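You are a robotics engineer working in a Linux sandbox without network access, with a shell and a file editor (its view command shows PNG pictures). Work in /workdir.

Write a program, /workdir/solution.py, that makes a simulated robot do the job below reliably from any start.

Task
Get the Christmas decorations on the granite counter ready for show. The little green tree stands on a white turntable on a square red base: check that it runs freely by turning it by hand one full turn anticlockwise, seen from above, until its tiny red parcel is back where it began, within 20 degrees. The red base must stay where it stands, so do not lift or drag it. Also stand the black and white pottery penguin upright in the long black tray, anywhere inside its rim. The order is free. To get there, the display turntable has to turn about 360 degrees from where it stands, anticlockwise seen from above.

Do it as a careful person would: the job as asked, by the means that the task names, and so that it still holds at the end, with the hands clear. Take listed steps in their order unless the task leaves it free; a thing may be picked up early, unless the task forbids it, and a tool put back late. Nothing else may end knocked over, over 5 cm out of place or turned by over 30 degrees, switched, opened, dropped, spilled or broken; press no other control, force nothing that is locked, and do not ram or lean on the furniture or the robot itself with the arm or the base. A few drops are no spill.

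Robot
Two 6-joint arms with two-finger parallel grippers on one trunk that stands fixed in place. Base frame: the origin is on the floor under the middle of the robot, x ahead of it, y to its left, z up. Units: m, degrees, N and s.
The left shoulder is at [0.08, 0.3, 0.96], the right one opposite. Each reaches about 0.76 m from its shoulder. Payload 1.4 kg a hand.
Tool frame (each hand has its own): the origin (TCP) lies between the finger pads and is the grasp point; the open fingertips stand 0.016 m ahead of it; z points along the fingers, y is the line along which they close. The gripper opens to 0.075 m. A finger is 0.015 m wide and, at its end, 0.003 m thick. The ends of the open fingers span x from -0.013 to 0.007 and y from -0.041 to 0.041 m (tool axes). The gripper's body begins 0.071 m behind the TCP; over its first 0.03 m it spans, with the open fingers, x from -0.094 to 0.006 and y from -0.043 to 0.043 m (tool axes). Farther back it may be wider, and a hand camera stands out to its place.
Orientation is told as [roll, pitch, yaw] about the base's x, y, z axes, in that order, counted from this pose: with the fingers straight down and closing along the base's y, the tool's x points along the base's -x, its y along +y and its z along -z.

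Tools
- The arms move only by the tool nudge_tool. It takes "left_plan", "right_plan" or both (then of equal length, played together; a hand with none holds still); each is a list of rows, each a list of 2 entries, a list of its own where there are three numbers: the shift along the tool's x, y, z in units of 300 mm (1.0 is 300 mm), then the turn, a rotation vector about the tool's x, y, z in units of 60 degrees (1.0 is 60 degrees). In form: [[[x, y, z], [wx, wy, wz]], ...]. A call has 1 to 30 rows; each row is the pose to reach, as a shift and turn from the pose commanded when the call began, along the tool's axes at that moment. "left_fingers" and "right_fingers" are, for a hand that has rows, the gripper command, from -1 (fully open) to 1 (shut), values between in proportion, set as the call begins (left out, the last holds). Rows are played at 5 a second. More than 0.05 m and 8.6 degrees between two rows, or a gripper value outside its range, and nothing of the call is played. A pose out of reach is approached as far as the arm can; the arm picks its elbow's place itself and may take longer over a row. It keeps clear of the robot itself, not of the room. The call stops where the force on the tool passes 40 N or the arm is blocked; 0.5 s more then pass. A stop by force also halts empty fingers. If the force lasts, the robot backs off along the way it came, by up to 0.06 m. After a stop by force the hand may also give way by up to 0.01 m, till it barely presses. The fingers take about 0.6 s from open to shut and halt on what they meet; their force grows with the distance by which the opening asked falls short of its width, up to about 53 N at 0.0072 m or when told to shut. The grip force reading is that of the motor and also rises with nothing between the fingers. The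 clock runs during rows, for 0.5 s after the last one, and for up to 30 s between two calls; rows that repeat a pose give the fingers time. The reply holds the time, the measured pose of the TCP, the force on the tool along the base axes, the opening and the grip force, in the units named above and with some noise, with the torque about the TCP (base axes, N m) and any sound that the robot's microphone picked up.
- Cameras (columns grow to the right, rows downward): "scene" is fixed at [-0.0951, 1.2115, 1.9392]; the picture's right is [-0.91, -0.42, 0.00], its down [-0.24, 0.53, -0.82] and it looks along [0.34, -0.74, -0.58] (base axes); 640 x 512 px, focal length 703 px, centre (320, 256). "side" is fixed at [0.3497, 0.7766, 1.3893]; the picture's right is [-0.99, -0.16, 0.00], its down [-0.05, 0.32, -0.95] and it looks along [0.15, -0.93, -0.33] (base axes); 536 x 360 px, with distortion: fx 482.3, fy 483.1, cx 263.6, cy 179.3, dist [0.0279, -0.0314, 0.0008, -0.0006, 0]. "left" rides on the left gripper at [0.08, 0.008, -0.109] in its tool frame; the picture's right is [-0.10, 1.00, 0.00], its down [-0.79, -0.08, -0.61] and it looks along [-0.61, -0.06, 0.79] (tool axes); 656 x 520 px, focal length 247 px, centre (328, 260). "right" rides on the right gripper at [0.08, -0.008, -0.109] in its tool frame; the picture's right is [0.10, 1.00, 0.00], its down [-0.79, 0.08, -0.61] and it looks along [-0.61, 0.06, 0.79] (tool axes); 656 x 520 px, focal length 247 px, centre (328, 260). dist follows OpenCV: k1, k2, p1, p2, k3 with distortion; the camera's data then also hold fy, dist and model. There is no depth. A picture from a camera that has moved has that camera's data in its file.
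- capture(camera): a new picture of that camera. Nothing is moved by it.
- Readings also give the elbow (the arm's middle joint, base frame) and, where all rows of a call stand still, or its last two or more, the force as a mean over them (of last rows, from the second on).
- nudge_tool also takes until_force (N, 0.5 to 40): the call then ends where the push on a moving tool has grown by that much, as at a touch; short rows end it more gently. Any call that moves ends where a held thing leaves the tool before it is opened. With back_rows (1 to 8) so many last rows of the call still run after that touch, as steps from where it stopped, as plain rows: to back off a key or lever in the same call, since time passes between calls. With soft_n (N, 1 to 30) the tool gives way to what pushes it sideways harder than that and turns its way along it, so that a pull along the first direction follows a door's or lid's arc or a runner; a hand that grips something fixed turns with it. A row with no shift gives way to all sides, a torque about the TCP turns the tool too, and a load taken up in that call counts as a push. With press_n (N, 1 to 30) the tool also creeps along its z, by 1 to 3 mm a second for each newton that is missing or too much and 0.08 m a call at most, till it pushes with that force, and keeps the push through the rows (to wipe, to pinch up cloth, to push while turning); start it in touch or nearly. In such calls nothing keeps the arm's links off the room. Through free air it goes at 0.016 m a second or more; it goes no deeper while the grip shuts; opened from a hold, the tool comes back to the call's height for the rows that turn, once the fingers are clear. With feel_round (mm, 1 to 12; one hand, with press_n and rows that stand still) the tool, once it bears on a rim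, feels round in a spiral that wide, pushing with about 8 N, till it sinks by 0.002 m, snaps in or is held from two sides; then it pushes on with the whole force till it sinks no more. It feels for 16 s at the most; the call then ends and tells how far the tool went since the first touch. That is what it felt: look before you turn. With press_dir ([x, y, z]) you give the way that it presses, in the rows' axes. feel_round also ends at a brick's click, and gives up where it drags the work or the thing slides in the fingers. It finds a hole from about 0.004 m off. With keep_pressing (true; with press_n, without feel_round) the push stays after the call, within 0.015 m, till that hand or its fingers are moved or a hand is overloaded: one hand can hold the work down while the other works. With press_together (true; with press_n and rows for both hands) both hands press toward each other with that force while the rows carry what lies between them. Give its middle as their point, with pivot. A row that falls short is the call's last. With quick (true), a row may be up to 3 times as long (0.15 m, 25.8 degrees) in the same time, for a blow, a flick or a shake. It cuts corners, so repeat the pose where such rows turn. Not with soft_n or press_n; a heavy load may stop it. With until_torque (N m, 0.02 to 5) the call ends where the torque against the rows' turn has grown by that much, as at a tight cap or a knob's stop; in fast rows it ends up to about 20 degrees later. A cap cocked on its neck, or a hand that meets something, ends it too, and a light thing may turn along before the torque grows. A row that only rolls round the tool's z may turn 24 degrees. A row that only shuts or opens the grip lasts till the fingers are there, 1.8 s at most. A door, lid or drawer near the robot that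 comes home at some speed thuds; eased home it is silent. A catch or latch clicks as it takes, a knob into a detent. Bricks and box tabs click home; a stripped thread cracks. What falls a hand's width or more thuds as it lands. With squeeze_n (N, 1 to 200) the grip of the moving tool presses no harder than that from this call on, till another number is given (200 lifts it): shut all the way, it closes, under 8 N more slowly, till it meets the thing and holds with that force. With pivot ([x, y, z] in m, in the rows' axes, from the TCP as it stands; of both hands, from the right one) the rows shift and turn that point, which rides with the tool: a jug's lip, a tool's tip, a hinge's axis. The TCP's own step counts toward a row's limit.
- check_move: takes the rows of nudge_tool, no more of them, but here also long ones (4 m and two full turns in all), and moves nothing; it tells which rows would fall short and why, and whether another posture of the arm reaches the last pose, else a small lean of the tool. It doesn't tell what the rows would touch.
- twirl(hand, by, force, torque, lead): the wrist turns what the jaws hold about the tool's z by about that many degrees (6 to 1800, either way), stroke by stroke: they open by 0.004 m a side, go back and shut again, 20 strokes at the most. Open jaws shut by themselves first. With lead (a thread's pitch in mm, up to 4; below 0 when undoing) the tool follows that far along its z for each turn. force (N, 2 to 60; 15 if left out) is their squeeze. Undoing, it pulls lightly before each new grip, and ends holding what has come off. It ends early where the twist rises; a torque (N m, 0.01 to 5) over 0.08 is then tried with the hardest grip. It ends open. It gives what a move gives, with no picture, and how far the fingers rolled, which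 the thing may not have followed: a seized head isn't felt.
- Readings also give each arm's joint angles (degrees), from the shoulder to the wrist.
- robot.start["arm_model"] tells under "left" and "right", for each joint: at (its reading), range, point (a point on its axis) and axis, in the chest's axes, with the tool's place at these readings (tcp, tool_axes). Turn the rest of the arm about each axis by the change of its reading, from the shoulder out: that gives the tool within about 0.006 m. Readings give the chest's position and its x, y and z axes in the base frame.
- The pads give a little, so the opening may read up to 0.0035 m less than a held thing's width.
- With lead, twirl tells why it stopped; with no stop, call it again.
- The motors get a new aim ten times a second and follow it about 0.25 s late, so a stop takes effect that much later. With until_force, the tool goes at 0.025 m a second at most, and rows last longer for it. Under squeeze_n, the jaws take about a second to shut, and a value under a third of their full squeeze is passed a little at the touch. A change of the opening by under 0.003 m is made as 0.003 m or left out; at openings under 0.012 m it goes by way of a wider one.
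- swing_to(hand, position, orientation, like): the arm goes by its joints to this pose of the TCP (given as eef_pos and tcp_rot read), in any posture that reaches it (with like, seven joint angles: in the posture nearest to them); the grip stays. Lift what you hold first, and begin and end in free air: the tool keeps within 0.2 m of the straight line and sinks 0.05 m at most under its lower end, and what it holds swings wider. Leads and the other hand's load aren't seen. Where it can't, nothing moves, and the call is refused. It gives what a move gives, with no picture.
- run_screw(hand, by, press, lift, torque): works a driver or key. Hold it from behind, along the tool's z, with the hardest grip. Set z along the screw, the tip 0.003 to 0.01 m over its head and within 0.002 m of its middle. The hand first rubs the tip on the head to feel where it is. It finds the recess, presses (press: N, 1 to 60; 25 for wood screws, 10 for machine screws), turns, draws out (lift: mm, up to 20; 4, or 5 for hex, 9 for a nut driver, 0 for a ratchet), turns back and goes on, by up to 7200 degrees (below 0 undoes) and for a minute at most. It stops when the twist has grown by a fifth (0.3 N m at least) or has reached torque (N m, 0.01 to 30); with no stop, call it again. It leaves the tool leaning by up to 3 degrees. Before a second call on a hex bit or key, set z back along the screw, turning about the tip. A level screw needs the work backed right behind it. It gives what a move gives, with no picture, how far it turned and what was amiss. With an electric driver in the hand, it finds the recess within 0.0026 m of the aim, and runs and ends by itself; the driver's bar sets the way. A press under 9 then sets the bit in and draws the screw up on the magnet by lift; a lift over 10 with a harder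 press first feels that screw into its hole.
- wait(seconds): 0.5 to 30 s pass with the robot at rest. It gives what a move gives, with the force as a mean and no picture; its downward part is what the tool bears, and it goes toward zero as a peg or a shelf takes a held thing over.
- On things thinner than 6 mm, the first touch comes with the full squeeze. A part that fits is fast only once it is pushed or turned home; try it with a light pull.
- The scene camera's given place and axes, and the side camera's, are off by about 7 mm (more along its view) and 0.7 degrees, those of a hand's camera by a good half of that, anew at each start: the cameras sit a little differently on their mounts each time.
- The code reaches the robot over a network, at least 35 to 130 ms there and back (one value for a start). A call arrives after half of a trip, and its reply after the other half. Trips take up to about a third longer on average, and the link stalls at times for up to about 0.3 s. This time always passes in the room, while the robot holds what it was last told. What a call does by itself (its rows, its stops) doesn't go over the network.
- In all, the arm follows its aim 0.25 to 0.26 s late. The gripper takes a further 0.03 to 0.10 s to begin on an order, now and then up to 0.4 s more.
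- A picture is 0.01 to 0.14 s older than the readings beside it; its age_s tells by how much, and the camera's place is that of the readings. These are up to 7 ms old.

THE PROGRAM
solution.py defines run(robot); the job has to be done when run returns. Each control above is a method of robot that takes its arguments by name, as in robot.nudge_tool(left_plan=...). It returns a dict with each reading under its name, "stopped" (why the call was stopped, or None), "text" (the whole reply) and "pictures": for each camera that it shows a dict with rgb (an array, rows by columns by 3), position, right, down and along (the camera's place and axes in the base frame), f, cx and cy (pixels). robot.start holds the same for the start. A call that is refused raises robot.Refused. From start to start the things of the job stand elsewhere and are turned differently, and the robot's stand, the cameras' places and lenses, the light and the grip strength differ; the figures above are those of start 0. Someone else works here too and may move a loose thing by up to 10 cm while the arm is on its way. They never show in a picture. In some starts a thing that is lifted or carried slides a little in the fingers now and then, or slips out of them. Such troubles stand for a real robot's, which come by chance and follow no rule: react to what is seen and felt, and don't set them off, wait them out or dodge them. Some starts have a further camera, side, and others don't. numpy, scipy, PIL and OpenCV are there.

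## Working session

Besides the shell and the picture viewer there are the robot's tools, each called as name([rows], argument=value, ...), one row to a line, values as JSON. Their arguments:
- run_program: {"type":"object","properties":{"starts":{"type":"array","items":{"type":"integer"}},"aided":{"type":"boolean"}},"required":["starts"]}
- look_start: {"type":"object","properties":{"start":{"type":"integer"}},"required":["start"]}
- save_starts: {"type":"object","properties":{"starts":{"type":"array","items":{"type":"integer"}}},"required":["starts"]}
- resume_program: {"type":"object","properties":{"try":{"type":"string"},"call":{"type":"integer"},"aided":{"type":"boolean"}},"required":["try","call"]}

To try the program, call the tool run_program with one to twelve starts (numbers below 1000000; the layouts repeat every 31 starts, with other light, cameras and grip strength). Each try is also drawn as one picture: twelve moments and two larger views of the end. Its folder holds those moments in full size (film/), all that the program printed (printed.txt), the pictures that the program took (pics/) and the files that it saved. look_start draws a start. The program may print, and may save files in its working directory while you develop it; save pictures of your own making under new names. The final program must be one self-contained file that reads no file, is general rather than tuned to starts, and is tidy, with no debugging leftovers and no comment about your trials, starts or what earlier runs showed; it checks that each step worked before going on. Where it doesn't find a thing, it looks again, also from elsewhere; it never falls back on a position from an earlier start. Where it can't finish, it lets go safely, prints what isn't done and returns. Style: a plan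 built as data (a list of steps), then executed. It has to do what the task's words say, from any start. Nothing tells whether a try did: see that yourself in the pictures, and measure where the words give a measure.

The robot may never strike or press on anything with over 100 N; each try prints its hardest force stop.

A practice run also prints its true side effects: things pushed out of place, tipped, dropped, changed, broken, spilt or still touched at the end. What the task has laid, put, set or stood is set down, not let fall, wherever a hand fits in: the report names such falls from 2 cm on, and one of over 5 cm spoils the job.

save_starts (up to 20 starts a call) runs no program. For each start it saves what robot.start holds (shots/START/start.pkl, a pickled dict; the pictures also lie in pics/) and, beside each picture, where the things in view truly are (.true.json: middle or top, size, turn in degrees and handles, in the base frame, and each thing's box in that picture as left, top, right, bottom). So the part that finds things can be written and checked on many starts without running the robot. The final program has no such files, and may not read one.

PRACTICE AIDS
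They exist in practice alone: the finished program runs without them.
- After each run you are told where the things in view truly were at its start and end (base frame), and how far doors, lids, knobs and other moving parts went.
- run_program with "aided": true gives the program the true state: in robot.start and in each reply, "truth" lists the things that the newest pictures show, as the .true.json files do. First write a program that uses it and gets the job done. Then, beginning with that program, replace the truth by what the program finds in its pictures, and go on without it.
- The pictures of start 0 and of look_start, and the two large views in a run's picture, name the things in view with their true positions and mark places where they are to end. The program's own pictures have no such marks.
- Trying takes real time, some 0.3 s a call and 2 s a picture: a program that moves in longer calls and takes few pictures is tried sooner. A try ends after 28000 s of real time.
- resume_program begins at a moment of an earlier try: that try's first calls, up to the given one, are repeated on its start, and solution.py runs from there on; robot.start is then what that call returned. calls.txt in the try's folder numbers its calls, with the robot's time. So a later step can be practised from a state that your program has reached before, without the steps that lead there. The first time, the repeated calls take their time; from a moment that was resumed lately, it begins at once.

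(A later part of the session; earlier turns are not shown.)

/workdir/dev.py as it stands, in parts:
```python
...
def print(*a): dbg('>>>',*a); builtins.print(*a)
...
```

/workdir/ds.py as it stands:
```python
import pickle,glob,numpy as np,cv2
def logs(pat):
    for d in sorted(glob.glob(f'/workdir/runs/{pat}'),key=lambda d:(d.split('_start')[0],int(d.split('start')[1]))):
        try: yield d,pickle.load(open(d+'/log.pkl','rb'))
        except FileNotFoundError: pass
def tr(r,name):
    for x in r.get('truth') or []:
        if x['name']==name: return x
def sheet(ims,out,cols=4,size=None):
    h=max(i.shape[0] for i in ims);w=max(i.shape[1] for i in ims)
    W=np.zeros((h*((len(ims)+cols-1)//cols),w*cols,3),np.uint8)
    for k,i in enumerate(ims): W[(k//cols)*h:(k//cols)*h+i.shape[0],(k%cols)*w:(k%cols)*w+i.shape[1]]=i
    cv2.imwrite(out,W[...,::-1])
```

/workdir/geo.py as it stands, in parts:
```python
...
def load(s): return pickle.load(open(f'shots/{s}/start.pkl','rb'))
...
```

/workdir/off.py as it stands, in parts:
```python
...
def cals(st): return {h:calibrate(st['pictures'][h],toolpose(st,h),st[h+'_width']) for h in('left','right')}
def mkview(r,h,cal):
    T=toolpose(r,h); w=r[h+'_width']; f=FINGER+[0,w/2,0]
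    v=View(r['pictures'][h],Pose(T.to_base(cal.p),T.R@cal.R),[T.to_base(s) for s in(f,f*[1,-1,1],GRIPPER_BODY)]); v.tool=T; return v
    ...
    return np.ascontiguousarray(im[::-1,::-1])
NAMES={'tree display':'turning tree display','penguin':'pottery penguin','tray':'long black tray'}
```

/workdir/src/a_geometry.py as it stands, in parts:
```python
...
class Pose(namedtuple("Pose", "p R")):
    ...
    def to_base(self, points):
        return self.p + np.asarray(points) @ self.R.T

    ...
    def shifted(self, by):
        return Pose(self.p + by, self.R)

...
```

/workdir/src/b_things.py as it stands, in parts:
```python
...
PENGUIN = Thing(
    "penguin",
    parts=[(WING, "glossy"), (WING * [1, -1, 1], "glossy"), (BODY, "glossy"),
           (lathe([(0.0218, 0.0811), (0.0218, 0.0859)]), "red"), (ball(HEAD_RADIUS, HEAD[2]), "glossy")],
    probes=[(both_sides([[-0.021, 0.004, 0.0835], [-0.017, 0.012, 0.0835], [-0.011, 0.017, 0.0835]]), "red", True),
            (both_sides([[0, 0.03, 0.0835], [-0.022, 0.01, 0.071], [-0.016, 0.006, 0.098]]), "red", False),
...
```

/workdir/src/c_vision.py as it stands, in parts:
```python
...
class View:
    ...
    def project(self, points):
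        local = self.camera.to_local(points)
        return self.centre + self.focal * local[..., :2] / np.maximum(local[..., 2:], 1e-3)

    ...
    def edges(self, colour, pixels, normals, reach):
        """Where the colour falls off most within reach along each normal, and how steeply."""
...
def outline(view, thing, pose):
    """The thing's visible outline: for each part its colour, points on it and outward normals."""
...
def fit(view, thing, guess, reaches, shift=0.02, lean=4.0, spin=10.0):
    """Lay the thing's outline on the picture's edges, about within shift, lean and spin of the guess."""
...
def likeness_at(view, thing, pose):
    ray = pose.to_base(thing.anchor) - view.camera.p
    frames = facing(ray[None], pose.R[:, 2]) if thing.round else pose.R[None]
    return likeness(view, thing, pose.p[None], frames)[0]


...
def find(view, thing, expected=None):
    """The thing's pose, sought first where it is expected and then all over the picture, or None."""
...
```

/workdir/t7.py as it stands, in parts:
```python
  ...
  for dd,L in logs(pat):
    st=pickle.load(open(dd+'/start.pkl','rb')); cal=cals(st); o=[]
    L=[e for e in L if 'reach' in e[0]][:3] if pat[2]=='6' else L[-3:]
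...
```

View /workdir/runs/008_start16/film.png

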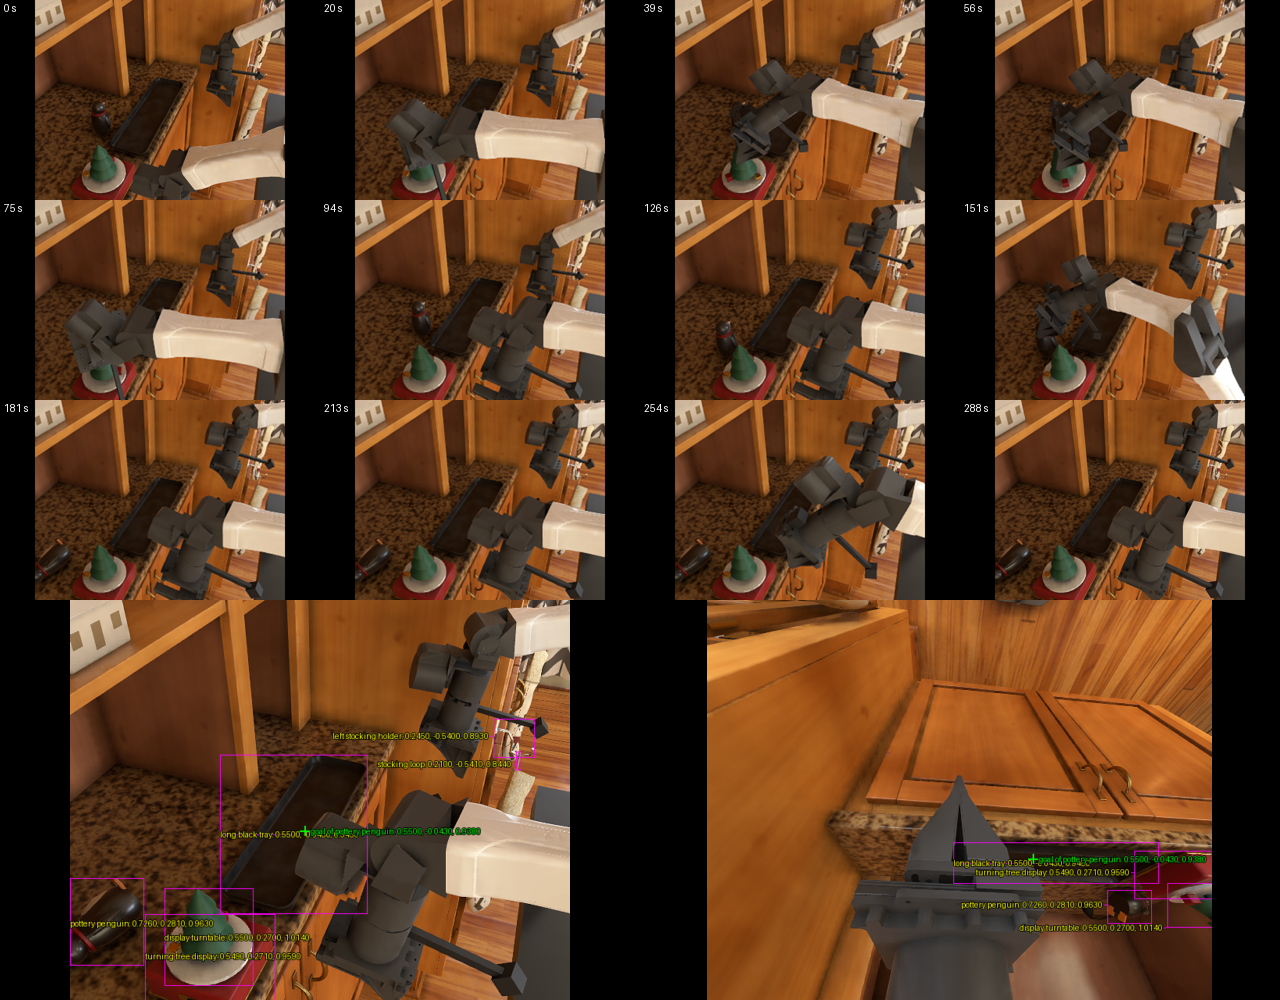

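```bash
cd /workdir && grep -E -A16 "BEAK" runs/008_start7/out.txt | grep -v -E "withdraw|survey|find tr" | cut -c1-215; echo; grep -A22 "BEAK" runs/008_start11/out.txt | cut -c1-215
```

```text
    BEAK 0 -10
#57 t=114.8 reach_head r at [ 0.7294 -0.1627  1.0435] dip 18 az 2 lag [-1.8  2.3  6.3] [ 0.4 -0.6 -0.3] F [-8.6, -2.0, -2.5] w 0.0535 g 0.1 el 49.6 
    find penguin: [ 0.7335 -0.162   0.9386] tilt 2 q 0.50 l 0.43 head in tool [ 2.3 -3.3  3.4] | true [0.727, -0.164, 0.994] -98.0 0
#59 t=116.0 reach_head r at [ 0.7301 -0.1642  1.0414] dip 18 az 3 lag [-1.8  3.8 10.2] [ 0.6 -1.  -0.1] F [-7.7, -1.1, -2.4] w 0.0535 g 0.1 el 49.6 
    find penguin: [ 0.7338 -0.1622  0.9376] tilt 3 q 0.50 l 0.44 head in tool [ 2.3 -2.5  0.5] | true [0.727, -0.164, 0.994] -98.0 0
#61 t=117.2 reach_head r at [ 0.7296 -0.1647  1.0338] dip 18 az 3 lag [-0.3  5.7  7.5] [ 0.5 -0.9  0.5] F [-4.3, 0.1, 1.3] w 0.0535 g 0.0 el 50.9 
    find penguin: [ 0.7334 -0.1628  0.9395] tilt 2 q 0.51 l 0.37 head in tool [-8.2 -1.7  1.4] | true [0.727, -0.164, 0.994] -98.0 0
#63 t=118.3 reach_head r at [ 0.7292 -0.165   1.0339] dip 19 az 3 lag [-2.8  7.1  2.9] [0.2 0.  0.9] F [-8.5, -1.1, -2.6] w 0.0535 g 0.0 el 49.1 
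    find penguin: [ 0.7335 -0.1629  0.9393] tilt 2 q 0.52 l 0.36 head in tool [-7.8 -1.9  1.4] | true [0.727, -0.164, 0.994] -98.0 0
#65 t=120.4 grip r at [ 0.7304 -0.1675  1.0343] dip 19 az 3 lag [-1.6  4.6  3.3] [0.3 0.1 0.8] F [-7.7, -0.7, -0.3] w 0.0413 g 27.1 el 48.3 
    find penguin: [ 0.7328 -0.1623  0.9398] tilt 3 q 0.47 l 0.30 head in tool [-7.9  0.4  1.5] | true [0.728, -0.164, 0.995] -99.0 0
#67 t=123.8 lift r at [ 0.7333 -0.1672  1.0878] dip 16 az 3 lag [-1.8  0.1  5.1] [ 0.5 -0.4  0.1] F [13.7, 3.6, 5.6] w 0.0 g 41.2 el 35.9 stopped in row 7 (right hand): the held thing left the tool; the commanded po
>>> Lift: the right arm stopped short: stopped in row 7 (right hand): the held thing left the tool; the commanded pose is now the measured one.
>>> Lift: the penguin is not in the fingers.
--
    BEAK 0 -29
#81 t=155.1 reach_head r at [ 0.7278 -0.1601  1.0467] dip 19 az 13 lag [-2.5  1.7  9.1] [ 0.2 -0.5  0.2] F [-9.0, -1.9, -2.5] w 0.054 g 0.0 el 46.4 
    find penguin: [ 0.7339 -0.1599  0.9396] tilt 5 q 0.57 l 0.29 head in tool [ 6.2 -3.9 -0.4] | true [0.729, -0.162, 0.994] -105.0 0
#83 t=156.4 reach_head r at [ 0.728  -0.161   1.0345] dip 19 az 13 lag [1.3 5.3 5.2] [ 0.3 -0.9  0.5] F [-2.2, 0.3, -0.8] w 0.0542 g 0.1 el 49.4 
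    find penguin: [ 0.7333 -0.1609  0.9403] tilt 3 q 0.41 l 0.44 head in tool [-9.1 -5.5  3.3] | true [0.729, -0.162, 0.994] -105.0 0
#85 t=157.5 reach_head r at [ 0.7261 -0.1627  1.0349] dip 21 az 13 lag [-5.9  8.2  0.8] [0.3 0.3 1.2] F [-9.2, 0.0, -2.3] w 0.054 g 0.0 el 46.9 
    find penguin: [ 0.7335 -0.1619  0.9396] tilt 2 q 0.43 l 0.37 head in tool [-8.9 -4.8  5.1] | true [0.729, -0.162, 0.994] -105.0 0
#87 t=158.6 reach_head r at [ 0.7263 -0.1629  1.0352] dip 22 az 13 lag [-12.6  11.5  -2.6] [0.4 2.5 1.9] F [-14.2, -0.7, -1.7] w 0.054 g 0.1 el 43.8 
    find penguin: [ 0.7348 -0.162   0.9396] tilt 2 q 0.47 l 0.38 head in tool [-8.9 -5.   5.6] | true [0.729, -0.162, 0.995] -105.0 0
#89 t=159.8 reach_head r at [ 0.7283 -0.1618  1.0364] dip 22 az 13 lag [-18.1  16.2  -4.9] [0.4 4.2 2.3] F [-1.9, 2.5, 4.9] w 0.054 g 0.1 el 43.1 
>>> Reach head: can't get the fingers round the penguin's head.
    find penguin: [ 0.7469 -0.1562  0.9312] tilt 2 q 0.94 l 0.84 head in tool [-179.9  -64.   332.6] | true [0.729, -0.161, 0.994] -104.0 0
--
    BEAK 0 -28
#102 t=188.4 reach_head r at [ 0.7276 -0.1598  1.0458] dip 19 az 13 lag [-1.9  0.6  8. ] [ 0.3 -0.6  0.3] F [-8.9, -1.3, -1.2] w 0.0542 g 0.1 el 47.0 
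    find penguin: [ 0.7326 -0.1589  0.9386] tilt 4 q 0.50 l 0.27 head in tool [ 5.7 -3.5  1. ] | true [0.729, -0.161, 0.994] -104.0 0
#104 t=189.5 reach_head r at [ 0.7262 -0.1614  1.033 ] dip 20 az 13 lag [-1.2  2.7  3.4] [ 0.2 -0.   0.5] F [3.9, 1.2, 2.4] w 0.0545 g 0.1 el 49.0 
    find penguin: [ 0.7325 -0.1594  0.9399] tilt 3 q 0.45 l 0.34 head in tool [-10.3  -4.2   3.3] | true [0.729, -0.161, 0.994] -104.0 0
#106 t=190.6 reach_head r at [ 0.727  -0.1617  1.0344] dip 21 az 13 lag [-5.9  5.8 -1. ] [0.1 1.2 0.9] F [-11.2, -1.5, -2.8] w 0.0542 g 0.1 el 46.1 
    find penguin: [ 0.7346 -0.1603  0.9398] tilt 2 q 0.44 l 0.37 head in tool [-9.2 -4.3  4.2] | true [0.729, -0.161, 0.994] -104.0 0
#108 t=191.8 reach_head r at [ 0.729  -0.1599  1.0359] dip 21 az 13 lag [-9.9 10.8 -4. ] [0.2 2.3 1.5] F [-16.7, -2.0, -4.3] w 0.054 g 0.0 el 44.3 
    find penguin: [ 0.7341 -0.161   0.9394] tilt 2 q 0.45 l 0.36 head in tool [-6.8 -5.8  2.9] | true [0.729, -0.161, 0.995] -104.0 0
#110 t=192.9 reach_head r at [ 0.7297 -0.1603  1.0365] dip 21 az 13 lag [-13.7  15.5  -6. ] [0.3 3.5 2.2] F [-15.1, 1.2, -1.7] w 0.054 g 0.0 el 43.6 
>>> Reach head: can't get the fingers round the penguin's head.
    find penguin: [ 0.746  -0.1554  0.9314] tilt 1 q 0.94 l 0.72 head in tool [-186.2  -62.2  329.7] | true [0.729, -0.161, 0.994] -104.0 0
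--
    BEAK 0 -28
#123 t=221.3 reach_head r at [ 0.7265 -0.1609  1.0457] dip 19 az 13 lag [-3.7  1.5  7.9] [ 0.2 -0.6  0.2] F [-9.8, -2.3, -1.5] w 0.0542 g 0.0 el 48.0 
    find penguin: [ 0.7326 -0.1585  0.9391] tilt 5 q 0.57 l 0.39 head in tool [ 5.3 -2.7  0.7] | true [0.729, -0.161, 0.994] -104.0 0
#125 t=222.5 reach_head r at [ 0.7265 -0.1621  1.0414] dip 19 az 13 lag [-1.2  3.3 11.3] [ 0.4 -0.9  0.2] F [-0.5, 0.4, 0.7] w 0.0545 g 0.1 el 48.5 
    find penguin: [ 0.7314 -0.1598  0.9379] tilt 3 q 0.53 l 0.37 head in tool [ 0.9 -3.5  3.2] | true [0.729, -0.161, 0.994] -104.0 0
#127 t=225.1 grip r at [ 0.7266 -0.1632  1.036 ] dip 20 az 13 lag [-1.1  2.2  5.9] [ 0.2 -0.7  0.3] F [3.1, 1.2, 1.9] w 0.0413 g 31.4 el 49.5 
    find penguin: [ 0.7281 -0.1593  0.9385] tilt 3 q 0.52 l 0.49 head in tool [-5.1 -0.6  2.3] | true [0.728, -0.16, 0.995] -103.0 0
#129 t=227.7 lift r at [ 0.7298 -0.162   1.0788] dip 17 az 13 lag [-1.4  0.2 -5.5] [-0.1  0.5  0.2] F [12.1, 3.6, 5.2] w 0.0187 g 0.1 el 39.0 stopped in row 8 (right hand): the held thing left the tool; the commande
>>> Lift: the right arm stopped short: stopped in row 8 (right hand): the held thing left the tool; the commanded pose is now the measured one.
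>>> Lift: the penguin is not in the fingers.
    find penguin: [ 0.7557 -0.1543  0.9284] tilt 2 q 0.92 l 0.77 head in tool [-185.7  -65.6  346.7] | true [0.732, -0.161, 0.994] -111.0 0
--
    BEAK 0 -23
#143 t=258.2 reach_head r at [ 0.7317 -0.1619  1.0496] dip 17 az 2 lag [-2.2  1.1 12.6] [ 0.4 -0.9 -0.2] F [-8.6, -1.6, -3.2] w 0.0542 g 0.1 el 46.7 
    find penguin: [ 0.7359 -0.1599  0.9387] tilt 2 q 0.52 l 0.59 head in tool [ 8.5 -1.9  4.2] | true [0.732, -0.161, 0.994] -111.0 0
#145 t=259.6 reach_head r at [ 0.7315 -0.1635  1.0369] dip 18 az 3 lag [-2.   1.  11.9] [ 0.3 -0.6 -0.1] F [-7.1, -0.7, -0.4] w 0.0542 g 0.0 el 48.0 
    find penguin: [ 0.7355 -0.1602  0.939 ] tilt 3 q 0.47 l 0.61 head in tool [-5.4 -0.9  4.7] | true [0.732, -0.161, 0.994] -111.0 0
#147 t=261.7 grip r at [ 0.7316 -0.1639  1.0375] dip 18 az 2 lag [-1.9  0.6 12.5] [ 0.3 -0.7 -0.2] F [-1.1, -0.5, 1.7] w 0.0413 g 26.2 el 47.9 
    find penguin: [ 0.7376 -0.1586  0.9404] tilt 3 q 0.48 l 0.41 head in tool [-6.4 -0.4  5.5] | true [0.732, -0.161, 0.995] -111.0 0
#149 t=264.0 lift r at [ 0.7308 -0.164   1.0718] dip 19 az 2 lag [ -5.5  -0.3 -14.1] [-0.3  3.1  0.1] F [-15.5, -3.4, -6.6] w 0.0413 g 25.8 el 34.1 
    find penguin: [ 0.7357 -0.1591  0.9747] tilt 3 q 0.42 l 0.35 head in tool [-6.5 -0.3  5.6] | true [0.731, -0.161, 1.028] -111.0 1
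    find penguin: [ 0.7244 -0.1644  0.9697] tilt 2 q 0.42 l 0.43 head in tool [ 1.4  0.2 -2.3] | true [0.731, -0.161, 1.028] -111.0 1
#152 t=267.0 carry/hold_over r at [ 0.608  -0.1635  1.064 ] dip 18 az 3 lag [ -3.4  -2.6 -25.3] [-1.7  4.5  0.3] F [5.2, 1.2, -0.2] w 0.0413 g 26.6 el 92.3 
    find penguin: [ 0.6206 -0.1625  0.9662] tilt 4 q 0.41 l 0.46 head in tool [-5.1  1.6  4.4] | true [0.61, -0.163, 1.021] -112.0 2
#154 t=269.0 carry/hold_over r at [ 0.5964 -0.1616  1.0678] dip 22 az 3 lag [ -4.3  -1.6 -28.9] [-1.9  4.3  0.2] F [1.8, 0.1, -4.5] w 0.0413 g 26.0 el 89.5 
    find penguin: [ 0.603  -0.1575  0.9693] tilt 1 q 0.41 l 0.49 head in tool [-4.4  2.7  3.2] | true [0.595, -0.16, 1.025] -112.0 3
#156 t=270.9 set_down r at [ 0.596  -0.1623  1.0576] dip 22 az 4 lag [ -7.   -0.3 -14.1] [-1.6  3.3  0.3] F [0.1, 1.0, -0.6] w 0.0413 g 25.8 el 91.6 
#157 t=271.9 set_down r at [ 0.5958 -0.1625  1.054 ] dip 22 az 4 lag [ -7.2  -0.5 -12.7] [-1.6  3.3  0.3] F [0.0, 0.1, -0.3] w 0.0413 g 26.0 el 92.4 
#158 t=272.9 set_down r at [ 0.5954 -0.1627  1.049 ] dip 22 az 4 lag [ -7.6  -0.7 -12.7] [-1.6  3.3  0.3] F [-1.1, 1.3, -0.2] w 0.0413 g 26.3 el 93.5 

    BEAK 1 -77
#57 t=109.9 reach_head r at [ 0.67   -0.1518  1.0343] dip 27 az 2 lag [-2.9  0.1  3.2] [-0.1 -0.2 -0.4] F [-6.5, -1.7, -1.9] w 0.0664 g 0.0 el 60.9 
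    find penguin: [ 0.6726 -0.1605  0.9335] tilt 3 q 0.47 l 0.54 head in tool [-3.4 -4.7  5.7] | true [0.673, -0.154, 0.994] -163.0 0
#59 t=112.2 grip r at [ 0.6705 -0.1516  1.0345] dip 27 az 2 lag [-2.4  0.3  3.4] [ 0.  -0.3 -0.2] F [-4.1, -0.6, -0.1] w 0.0525 g 27.7 el 60.8 
    find penguin: [ 0.6735 -0.1605  0.9339] tilt 3 q 0.46 l 0.56 head in tool [-3.5 -4.9  5.2] | true [0.673, -0.154, 0.995] -163.0 0
#61 t=114.4 lift r at [ 0.6683 -0.1514  1.0662] dip 27 az 2 lag [ -6.7   0.  -16. ] [-0.7  3.2  0.2] F [-6.8, -2.4, -4.1] w 0.0519 g 24.8 el 51.5 
    find penguin: [ 0.6695 -0.1618  0.9653] tilt 4 q 0.46 l 0.51 head in tool [-1.8 -4.7  2.7] | true [0.671, -0.155, 1.025] -161.0 1
    find penguin: [ 0.6694 -0.1618  0.9653] tilt 4 q 0.46 l 0.51 head in tool [-2.1 -4.4  3.3] | true [0.671, -0.155, 1.025] -161.0 1
#64 t=117.1 carry/hold_over r at [ 0.5511 -0.1553  1.0595] dip 28 az 3 lag [ -4.2  -1.  -25.2] [-1.6  4.4  0.5] F [5.4, 0.9, -0.9] w 0.0519 g 25.1 el 93.9 
    find penguin: [ 0.5545 -0.1628  0.9584] tilt 3 q 0.58 l 0.50 head in tool [-3.2 -4.5  5.4] | true [0.554, -0.159, 1.02] -161.0 1
#66 t=118.2 carry/hold_over r at [ 0.5482 -0.1546  1.0691] dip 27 az 3 lag [ -2.3  -1.3 -24.7] [-1.6  4.1  0.4] F [3.2, 1.0, -1.3] w 0.0519 g 25.5 el 94.0 
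    find penguin: [ 0.5533 -0.1614  0.9681] tilt 2 q 0.61 l 0.49 head in tool [-3.4 -4.7  5.8] | true [0.552, -0.158, 1.03] -161.0 2
#68 t=120.2 set_down r at [ 0.5426 -0.1561  1.042 ] dip 27 az 3 lag [ -5.5  -3.2 -23.5] [-1.6  4.5  0.4] F [4.5, 0.2, -1.2] w 0.0519 g 25.4 el 100.4 
#69 t=121.2 set_down r at [ 0.5431 -0.1559  1.0388] dip 27 az 3 lag [ -5.   -3.  -21.7] [-1.5  4.2  0.4] F [2.8, 1.4, -0.8] w 0.0519 g 25.6 el 101.3 
#70 t=122.1 set_down r at [ 0.5445 -0.1551  1.0385] dip 26 az 3 lag [ -3.6  -2.2 -17. ] [-1.3  3.6  0.3] F [4.2, 0.2, -0.2] w 0.0519 g 25.6 el 102.0 
#71 t=123.7 set_down r at [ 0.5461 -0.1554  1.0379] dip 25 az 3 lag [ -2.   -2.5 -12.6] [-1.1  2.6  0.1] F [4.8, 1.7, 0.0] w 0.0519 g 28.8 el 102.9 
#72 t=124.7 set_down r at [ 0.5469 -0.1563  1.0373] dip 25 az 3 lag [ 0.8 -0.9 -0.6] [ 0.  -0.1 -0.2] F [-0.8, 0.3, 0.8] w 0.0519 g 28.4 el 103.1 
    find penguin: [ 0.5515 -0.1625  0.9366] tilt 1 q 0.44 l 0.57 head in tool [-1.8 -5.7  1.8] | true [0.55, -0.158, 0.999] -161.0 0
#74 t=126.4 let_go r at [ 0.5463 -0.1557  1.0374] dip 25 az 3 lag [ 0.2 -0.3 -0.5] [ 0.  -0.1 -0.1] F [-1.1, 0.6, -0.8] w 0.0658 g 0.0 el 103.0 
#75 t=128.6 let_go r at [ 0.4777 -0.1582  1.0919] dip 25 az 3 lag [3.9 1.  0.1] [ 0.2 -0.5  0.2] F [2.5, 0.7, 1.9] w 0.0658 g 0.0 el 106.3 
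#76 t=130.7 check_tray/seek/bring r at [ 0.3796 -0.1706  1.1485] dip 45 az 12 lag [-0.4 -0.6 -1.5] [-0.  -0.3 -0.2] F [-0.4, -0.3, -0.6] w 0.0159 g 0.1 el 80.1 
    find penguin: [ 0.5568 -0.1582  0.9317] tilt 1 q 0.68 l 0.85 head in tool [-42.8 -24.  207.1] | true [0.55, -0.158, 0.998] -161.0 0
    find tray: [ 0.5467 -0.2456  0.9328] tilt 2 q 0.82 l 0.57 | true [0.539, -0.245, 0.945] -87.0 0
```

```bash
cd /workdir && cat > t9.py <<'EOF'
from off import *
rows=[]; Q=[]; F=[]
rng=np.random.default_rng(0)
for pat in ('004_*','006_*','008_*'):
  for dd,L in logs(pat):
    st=pickle.load(open(dd+'/start.pkl','rb')); cal=cals(st); p=None
    L=L[-2:] if pat[2]=='4' else [e for e in L if any(k in e[0] for k in('reach_head','grip','lift','carry','set_down')) or e[0]=='reach'][:9]
    for e in L:
        v=mkview(e[2],e[1],cal[e[1]]); q=find(v,PENGUIN,p); T=tr(e[2],'pottery penguin')
        if q is None or np.linalg.norm(q.p[:2]-T['centre'][:2])>.05: print('miss',dd,e[3]); continue
        p=q; d=np.linalg.norm(p.to_base([0,0,.06])-v.camera.p)
        for col,s,n in outline(v,PENGUIN,p):
            px=v.project(p.to_base(s)); t,k=v.edges(col,px,n,5)
            for a,b,c in zip(s,((t-px)*n).sum(1)*d/v.focal,k):
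                if c>8: rows.append((col=='red',np.hypot(*a[:2]),a[2],b))
        Q.append((d,fit(v,PENGUIN,p,(2,)).quality,likeness_at(v,PENGUIN,p)))
        s=fit(v,PENGUIN,p.shifted(v.camera.R[:,0]*[1,1,0]*rng.choice([-1,1])*rng.uniform(.04,.09)),(9,6,4,3,2,2)); F.append((s.quality,likeness_at(v,PENGUIN,s.pose)))
R=np.array(rows)
for z in np.arange(0,.125,.005):
    m=(R[:,0]==0)&(R[:,2]>=z)&(R[:,2]<z+.005)&(R[:,1]<.0305); w=(R[:,0]==0)&(R[:,2]>=z)&(R[:,2]<z+.005)&(R[:,1]>=.0305)
    print(f"{z:.3f} n {m.sum()} med {1000*np.median(R[m,3]):.2f} iqr {1000*np.subtract(*np.percentile(R[m,3],[75,25])):.2f}", f"wing {w.sum()} {1000*np.median(R[w,3]):.2f}" if w.sum()>20 else '')
m=R[:,0]==1; print('scarf',1000*np.percentile(R[m,3],[25,50,75]))
print(np.percentile(Q,[0,5,25,50,100],axis=0)); print(np.percentile(F,[50,90,98,100],axis=0))
EOF
python t9.py
```

```text
miss /workdir/runs/008_start1 78
0.000 n 443 med -0.10 iqr 1.62 
0.005 n 250 med 0.20 iqr 1.01 
0.010 n 255 med 0.52 iqr 1.51 
0.015 n 553 med -0.07 iqr 1.10 
0.020 n 355 med 0.00 iqr 0.76 
0.025 n 358 med 0.10 iqr 0.80 wing 243 -0.49
0.030 n 283 med 0.39 iqr 0.95 wing 323 0.09
0.035 n 253 med 0.53 iqr 1.22 wing 312 0.08
0.040 n 260 med 0.18 iqr 0.86 wing 307 0.06
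0.045 n 231 med 0.02 iqr 0.77 wing 292 -0.15
0.050 n 246 med -0.02 iqr 1.00 wing 288 -0.28
0.055 n 265 med -0.01 iqr 1.44 wing 263 0.06
0.060 n 315 med 0.18 iqr 1.86 wing 174 -0.07
0.065 n 399 med 0.11 iqr 0.69 wing 77 -0.05
0.070 n 519 med -0.40 iqr 0.93 
0.075 n 386 med -0.26 iqr 0.70 
0.080 n 488 med -2.90 iqr 3.20 
0.085 n 590 med -0.49 iqr 3.18 
0.090 n 432 med 0.84 iqr 0.84 
0.095 n 324 med 0.47 iqr 0.81 
0.100 n 307 med 0.33 iqr 0.71 
0.105 n 388 med 0.81 iqr 1.98 
0.110 n 478 med 0.39 iqr 1.20 
0.115 n 1026 med -0.23 iqr 0.59 
0.120 n 237 med -0.19 iqr 0.52 
scarf [-0.3544 -0.0206  0.3066]
[[0.1286 0.3597 0.1882]
 [0.1309 0.4545 0.3069]
 [0.1374 0.5284 0.4286]
 [0.1939 0.6532 0.5251]
 [0.2852 0.8881 0.9032]]
[[0.0703 0.    ]
 [0.1441 0.    ]
 [0.1607 0.0173]
 [0.1833 0.0295]]
```

```bash
cd /workdir && ls && cat mk.sh && wc -l src/* dev.py && cat src/a_geometry.py src/b_things.py
```

```text
__pycache__
crops.py
dev.py
dims.py
ds.py
e1.py
e2.py
e3.py
final.py
fing.py
geo.py
kin.py
m1.py
mk.sh
mont.py
off.py
pc.py
pd.py
pics
post.py
runs
shots
solution.py
src
src_v1
start0
summ.py
t1.py
t2.py
t3.py
t4.py
t5.py
t6.py
t7.py
t8.py
t9.py
td.py
vis.py
x1.py
xlib.py
zoom.py
cd /workdir; cat src/[a-g]_*.py > final.py; cat final.py dev.py $1 > solution.py; python -m py_compile solution.py
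  108 src/a_geometry.py
   72 src/b_things.py
  261 src/c_vision.py
  168 src/d_arm.py
  104 src/e_turn.py
  174 src/f_penguin.py
   37 src/g_plan.py
   56 dev.py
  980 total
"""Turn the little tree's turntable once round and stand the penguin in the tray.

The arm's own readings are only good to a few centimetres, so every contact is guided by the
camera on the same hand: the outline of each thing's shape is fitted to its picture.
Lengths are in metres and angles in degrees.
"""
from collections import namedtuple

import cv2
import numpy as np
from scipy.ndimage import map_coordinates
from scipy.optimize import least_squares
from scipy.spatial.transform import Rotation


class Trouble(Exception):
    """A step did not have the result that it should have."""


# ---------------------------------------------------------------- geometry

UP = np.array([0.0, 0.0, 1.0])
FINGERS_DOWN = np.diag([-1.0, 1.0, -1.0])


class Pose(namedtuple("Pose", "p R")):
    """A frame: its origin p, and its axes as the columns of R."""

    def to_base(self, points):
        return self.p + np.asarray(points) @ self.R.T

    def to_local(self, points):
        return (np.asarray(points) - self.p) @ self.R

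    def shifted(self, by):
        return Pose(self.p + by, self.R)

    def toward(self, other, share):
        return Pose(self.p + share * (other.p - self.p), turn(share * turn_between(self.R, other.R)) @ self.R)

    def carrying(self, inner):
        """The pose of something whose pose in this frame is `inner`."""
        return Pose(self.to_base(inner.p), self.R @ inner.R)

    def inverse(self):
        return Pose(-self.p @ self.R, self.R.T)


def turn(vector):
    return Rotation.from_rotvec(vector).as_matrix()


def turn_between(first, second):
    return Rotation.from_matrix(second @ first.T).as_rotvec()


def yaw(angle):
    return turn(np.radians(angle) * UP)


def heading(angle):
    return np.array([np.cos(np.radians(angle)), np.sin(np.radians(angle)), 0.0])


def bearing(vector):
    return np.degrees(np.arctan2(vector[1], vector[0]))


def wrap(angle):
    return (angle + 180) % 360 - 180


def normalised(vectors):
    return vectors / (np.linalg.norm(vectors, axis=-1, keepdims=True) + 1e-12)


def tool_axes(angles):
    return Rotation.from_euler("xyz", angles, degrees=True).as_matrix() @ FINGERS_DOWN


def pointing(azimuth, dip):
    """Tool axes with the fingers toward azimuth, dip below the level, and the camera beneath."""
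    return tool_axes([0, dip - 90, azimuth])


def lathe(profile, corners=36):
    spokes = np.array([heading(a) for a in np.arange(corners) * 360 / corners])
    return np.vstack([radius * spokes + height * UP for radius, height in profile])


def rounded_plate(half_x, half_y, radius, height):
    corners = lathe([(radius, height)], 16) @ yaw(11.25).T
    return corners + np.sign(corners) * [half_x - radius, half_y - radius, 0]


def ball(radius, height):
    angles = np.radians(np.linspace(-90, 90, 17))
    return lathe(zip(radius * np.cos(angles), height + radius * np.sin(angles)), 24)


def grid(xs, ys, zs):
    return np.array([[x, y, z] for x in xs for y in ys for z in zs], float)


def both_sides(points):
    return np.vstack([points, np.asarray(points) * [1, -1, 1]])


# ---------------------------------------------------------------- what the things look like

# parts:  convex pieces, back to front, each with the colour in which its outline shows
# probes: points that must (True) or must not (False) have a colour; those of a round thing
#         are given with x along the line of sight
# anchor: a point that has the first probes' colour, and the pixel stride of the search for it
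# repeat: the turn about its axis after which the thing's outline is the same again
Thing = namedtuple("Thing", "name parts probes anchor stride round repeat")

COUNTER_HEIGHT = 0.934
COUNTER_TOP = grid(np.linspace(0.58, 0.8, 16), np.linspace(-0.3, 0.5, 60), [COUNTER_HEIGHT])

DISC_TOP = 0.0578
DISC = lathe([(0.055, 0.052), (0.055, DISC_TOP)], 48)
CONES = [(0.0328, 0.0696, 0.125), (0.026, 0.0997, 0.1435), (0.0173, 0.1276, 0.160)]  # radius, foot, tip
TREE = [lathe([(radius, foot), (0, tip)], 48) for radius, foot, tip in CONES]
RED_BASE = np.vstack([rounded_plate(0.0594, 0.0594, 0.003, 0.0082), rounded_plate(0.0594, 0.0594, 0.003, 0.047),
                      rounded_plate(0.0585, 0.0585, 0.0021, 0.0491), rounded_plate(0.0565, 0.0565, 0.0005, 0.05)])
DISPLAY = Thing(
    "tree display",
    parts=[(RED_BASE, "red"), (DISC, "white")] + [(cone, "green") for cone in TREE],
    probes=[(both_sides([[0, 0.021, 0.076], [0, 0.008, 0.085], [0, 0.015, 0.105], [0, 0.008, 0.133]]), "green", True),
            (both_sides([[0, 0.042, 0.085], [0, 0.034, 0.11], [0, 0.023, 0.14], [0, 0.004, 0.175]]), "green", False),
            (grid([-0.058], [-0.04, 0, 0.04], [0.015, 0.035]), "red", True),
            (grid([-0.046], [-0.012, 0, 0.012], [DISC_TOP]), "red", False),
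            (grid([-0.046], [-0.012, 0, 0.012], [DISC_TOP]), "green", False)],
    anchor=[0, 0, 0.09], stride=4, round=True, repeat=90)

# The parcels' corners, in the turntable's frame with the red one on its x axis.
PARCELS = {"red": grid([0.0315, 0.045], [-0.006, 0.006], [DISC_TOP, 0.0695]),
           "gold": grid([-0.028, -0.018], [0.030, 0.040], [DISC_TOP, 0.0665])}

HEAD_RADIUS = 0.0194
HEAD = np.array([0, 0, 0.1016])
BEAK_LENGTH = 0.012
BODY = lathe([(0.0195, 0), (0.0241, 0.006), (0.0281, 0.015), (0.029, 0.028), (0.0295, 0.042),
              (0.0269, 0.058), (0.0239, 0.072), (0.0184, 0.083)])
WING = np.vstack([lathe([(1, 0)], 8) * size + middle for size, middle in (
    ([0.004, 0.002, 0], [0, 0.0258, 0.0733]), ([0.005, 0.003, 0], [0, 0.0371, 0.0511]),
    ([0.003, 0.002, 0], [0, 0.0373, 0.0277]))])
PENGUIN = Thing(
    "penguin",
    parts=[(WING, "glossy"), (WING * [1, -1, 1], "glossy"), (BODY, "glossy"),
           (lathe([(0.0218, 0.0811), (0.0218, 0.0859)]), "red"), (ball(HEAD_RADIUS, HEAD[2]), "glossy")],
    probes=[(both_sides([[-0.021, 0.004, 0.0835], [-0.017, 0.012, 0.0835], [-0.011, 0.017, 0.0835]]), "red", True),
            (both_sides([[0, 0.03, 0.0835], [-0.022, 0.01, 0.071], [-0.016, 0.006, 0.098]]), "red", False),
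            (both_sides([[0, 0.012, 0.1], [0, 0.007, 0.112]]), "pied", True),
            (grid([0], [-0.018, 0, 0.018], [0.02, 0.035, 0.05]), "pied", True),
            (both_sides([[0, 0.028, 0.1], [0, 0.021, 0.12], [0, 0.004, 0.131], [0, 0.035, 0.085]]), "pied", False)],
    anchor=[-0.021, 0, 0.0835], stride=2, round=True, repeat=180)

TRAY_FLOOR, TRAY_RIM = 0.004, 0.022
TRAY_INSIDE = np.array([0.193, 0.053])
TRAY = Thing(
    "tray",
    parts=[(np.vstack([rounded_plate(0.194, 0.055, 0.014, 0.001), rounded_plate(0.2, 0.06, 0.02, 0.02),
                       rounded_plate(0.2, 0.06, 0.02, TRAY_RIM)]), "black")],
    probes=[(grid(np.linspace(-0.15, 0.15, 5), [-0.025, 0.025], [0.011]), "black", True),
            (grid(np.linspace(-0.18, 0.18, 7), [-0.05, 0.05], [0.011]), "black", True),
            (grid([-0.185, 0.185], [-0.04, 0, 0.04], [0.011]), "black", True),
            (grid(np.linspace(-0.18, 0.18, 9), [-0.09], [0.011]), "black", False),
            (grid(np.linspace(-0.18, 0.18, 9), [0.09], [0.011]), "black", False),
            (grid([-0.23, 0.23], [-0.04, 0, 0.04], [0.011]), "black", False)],
    anchor=[0, 0, 0.011], stride=7, round=False, repeat=180)

# A finger's outline as its hand's camera sees it, in the tool frame with the gripper shut.
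FINGER_EDGE = np.array([[-0.0399, 0, -0.0348], [-0.0177, 0, 0.0001], [-0.0049, 0, 0.0144], [0.0053, 0, 0.0142],
                        [0.0069, 0.0021, 0.0133], [0.0084, 0.0061, -0.0159], [0.0089, 0.0202, -0.0508]])
FINGER = np.vstack([FINGER_EDGE, grid([-0.06, 0.011], [0, 0.028], [-0.062])])
GRIPPER_BODY = grid([-0.094, 0.012], [-0.045, 0.045], [-0.058, -0.14])
```

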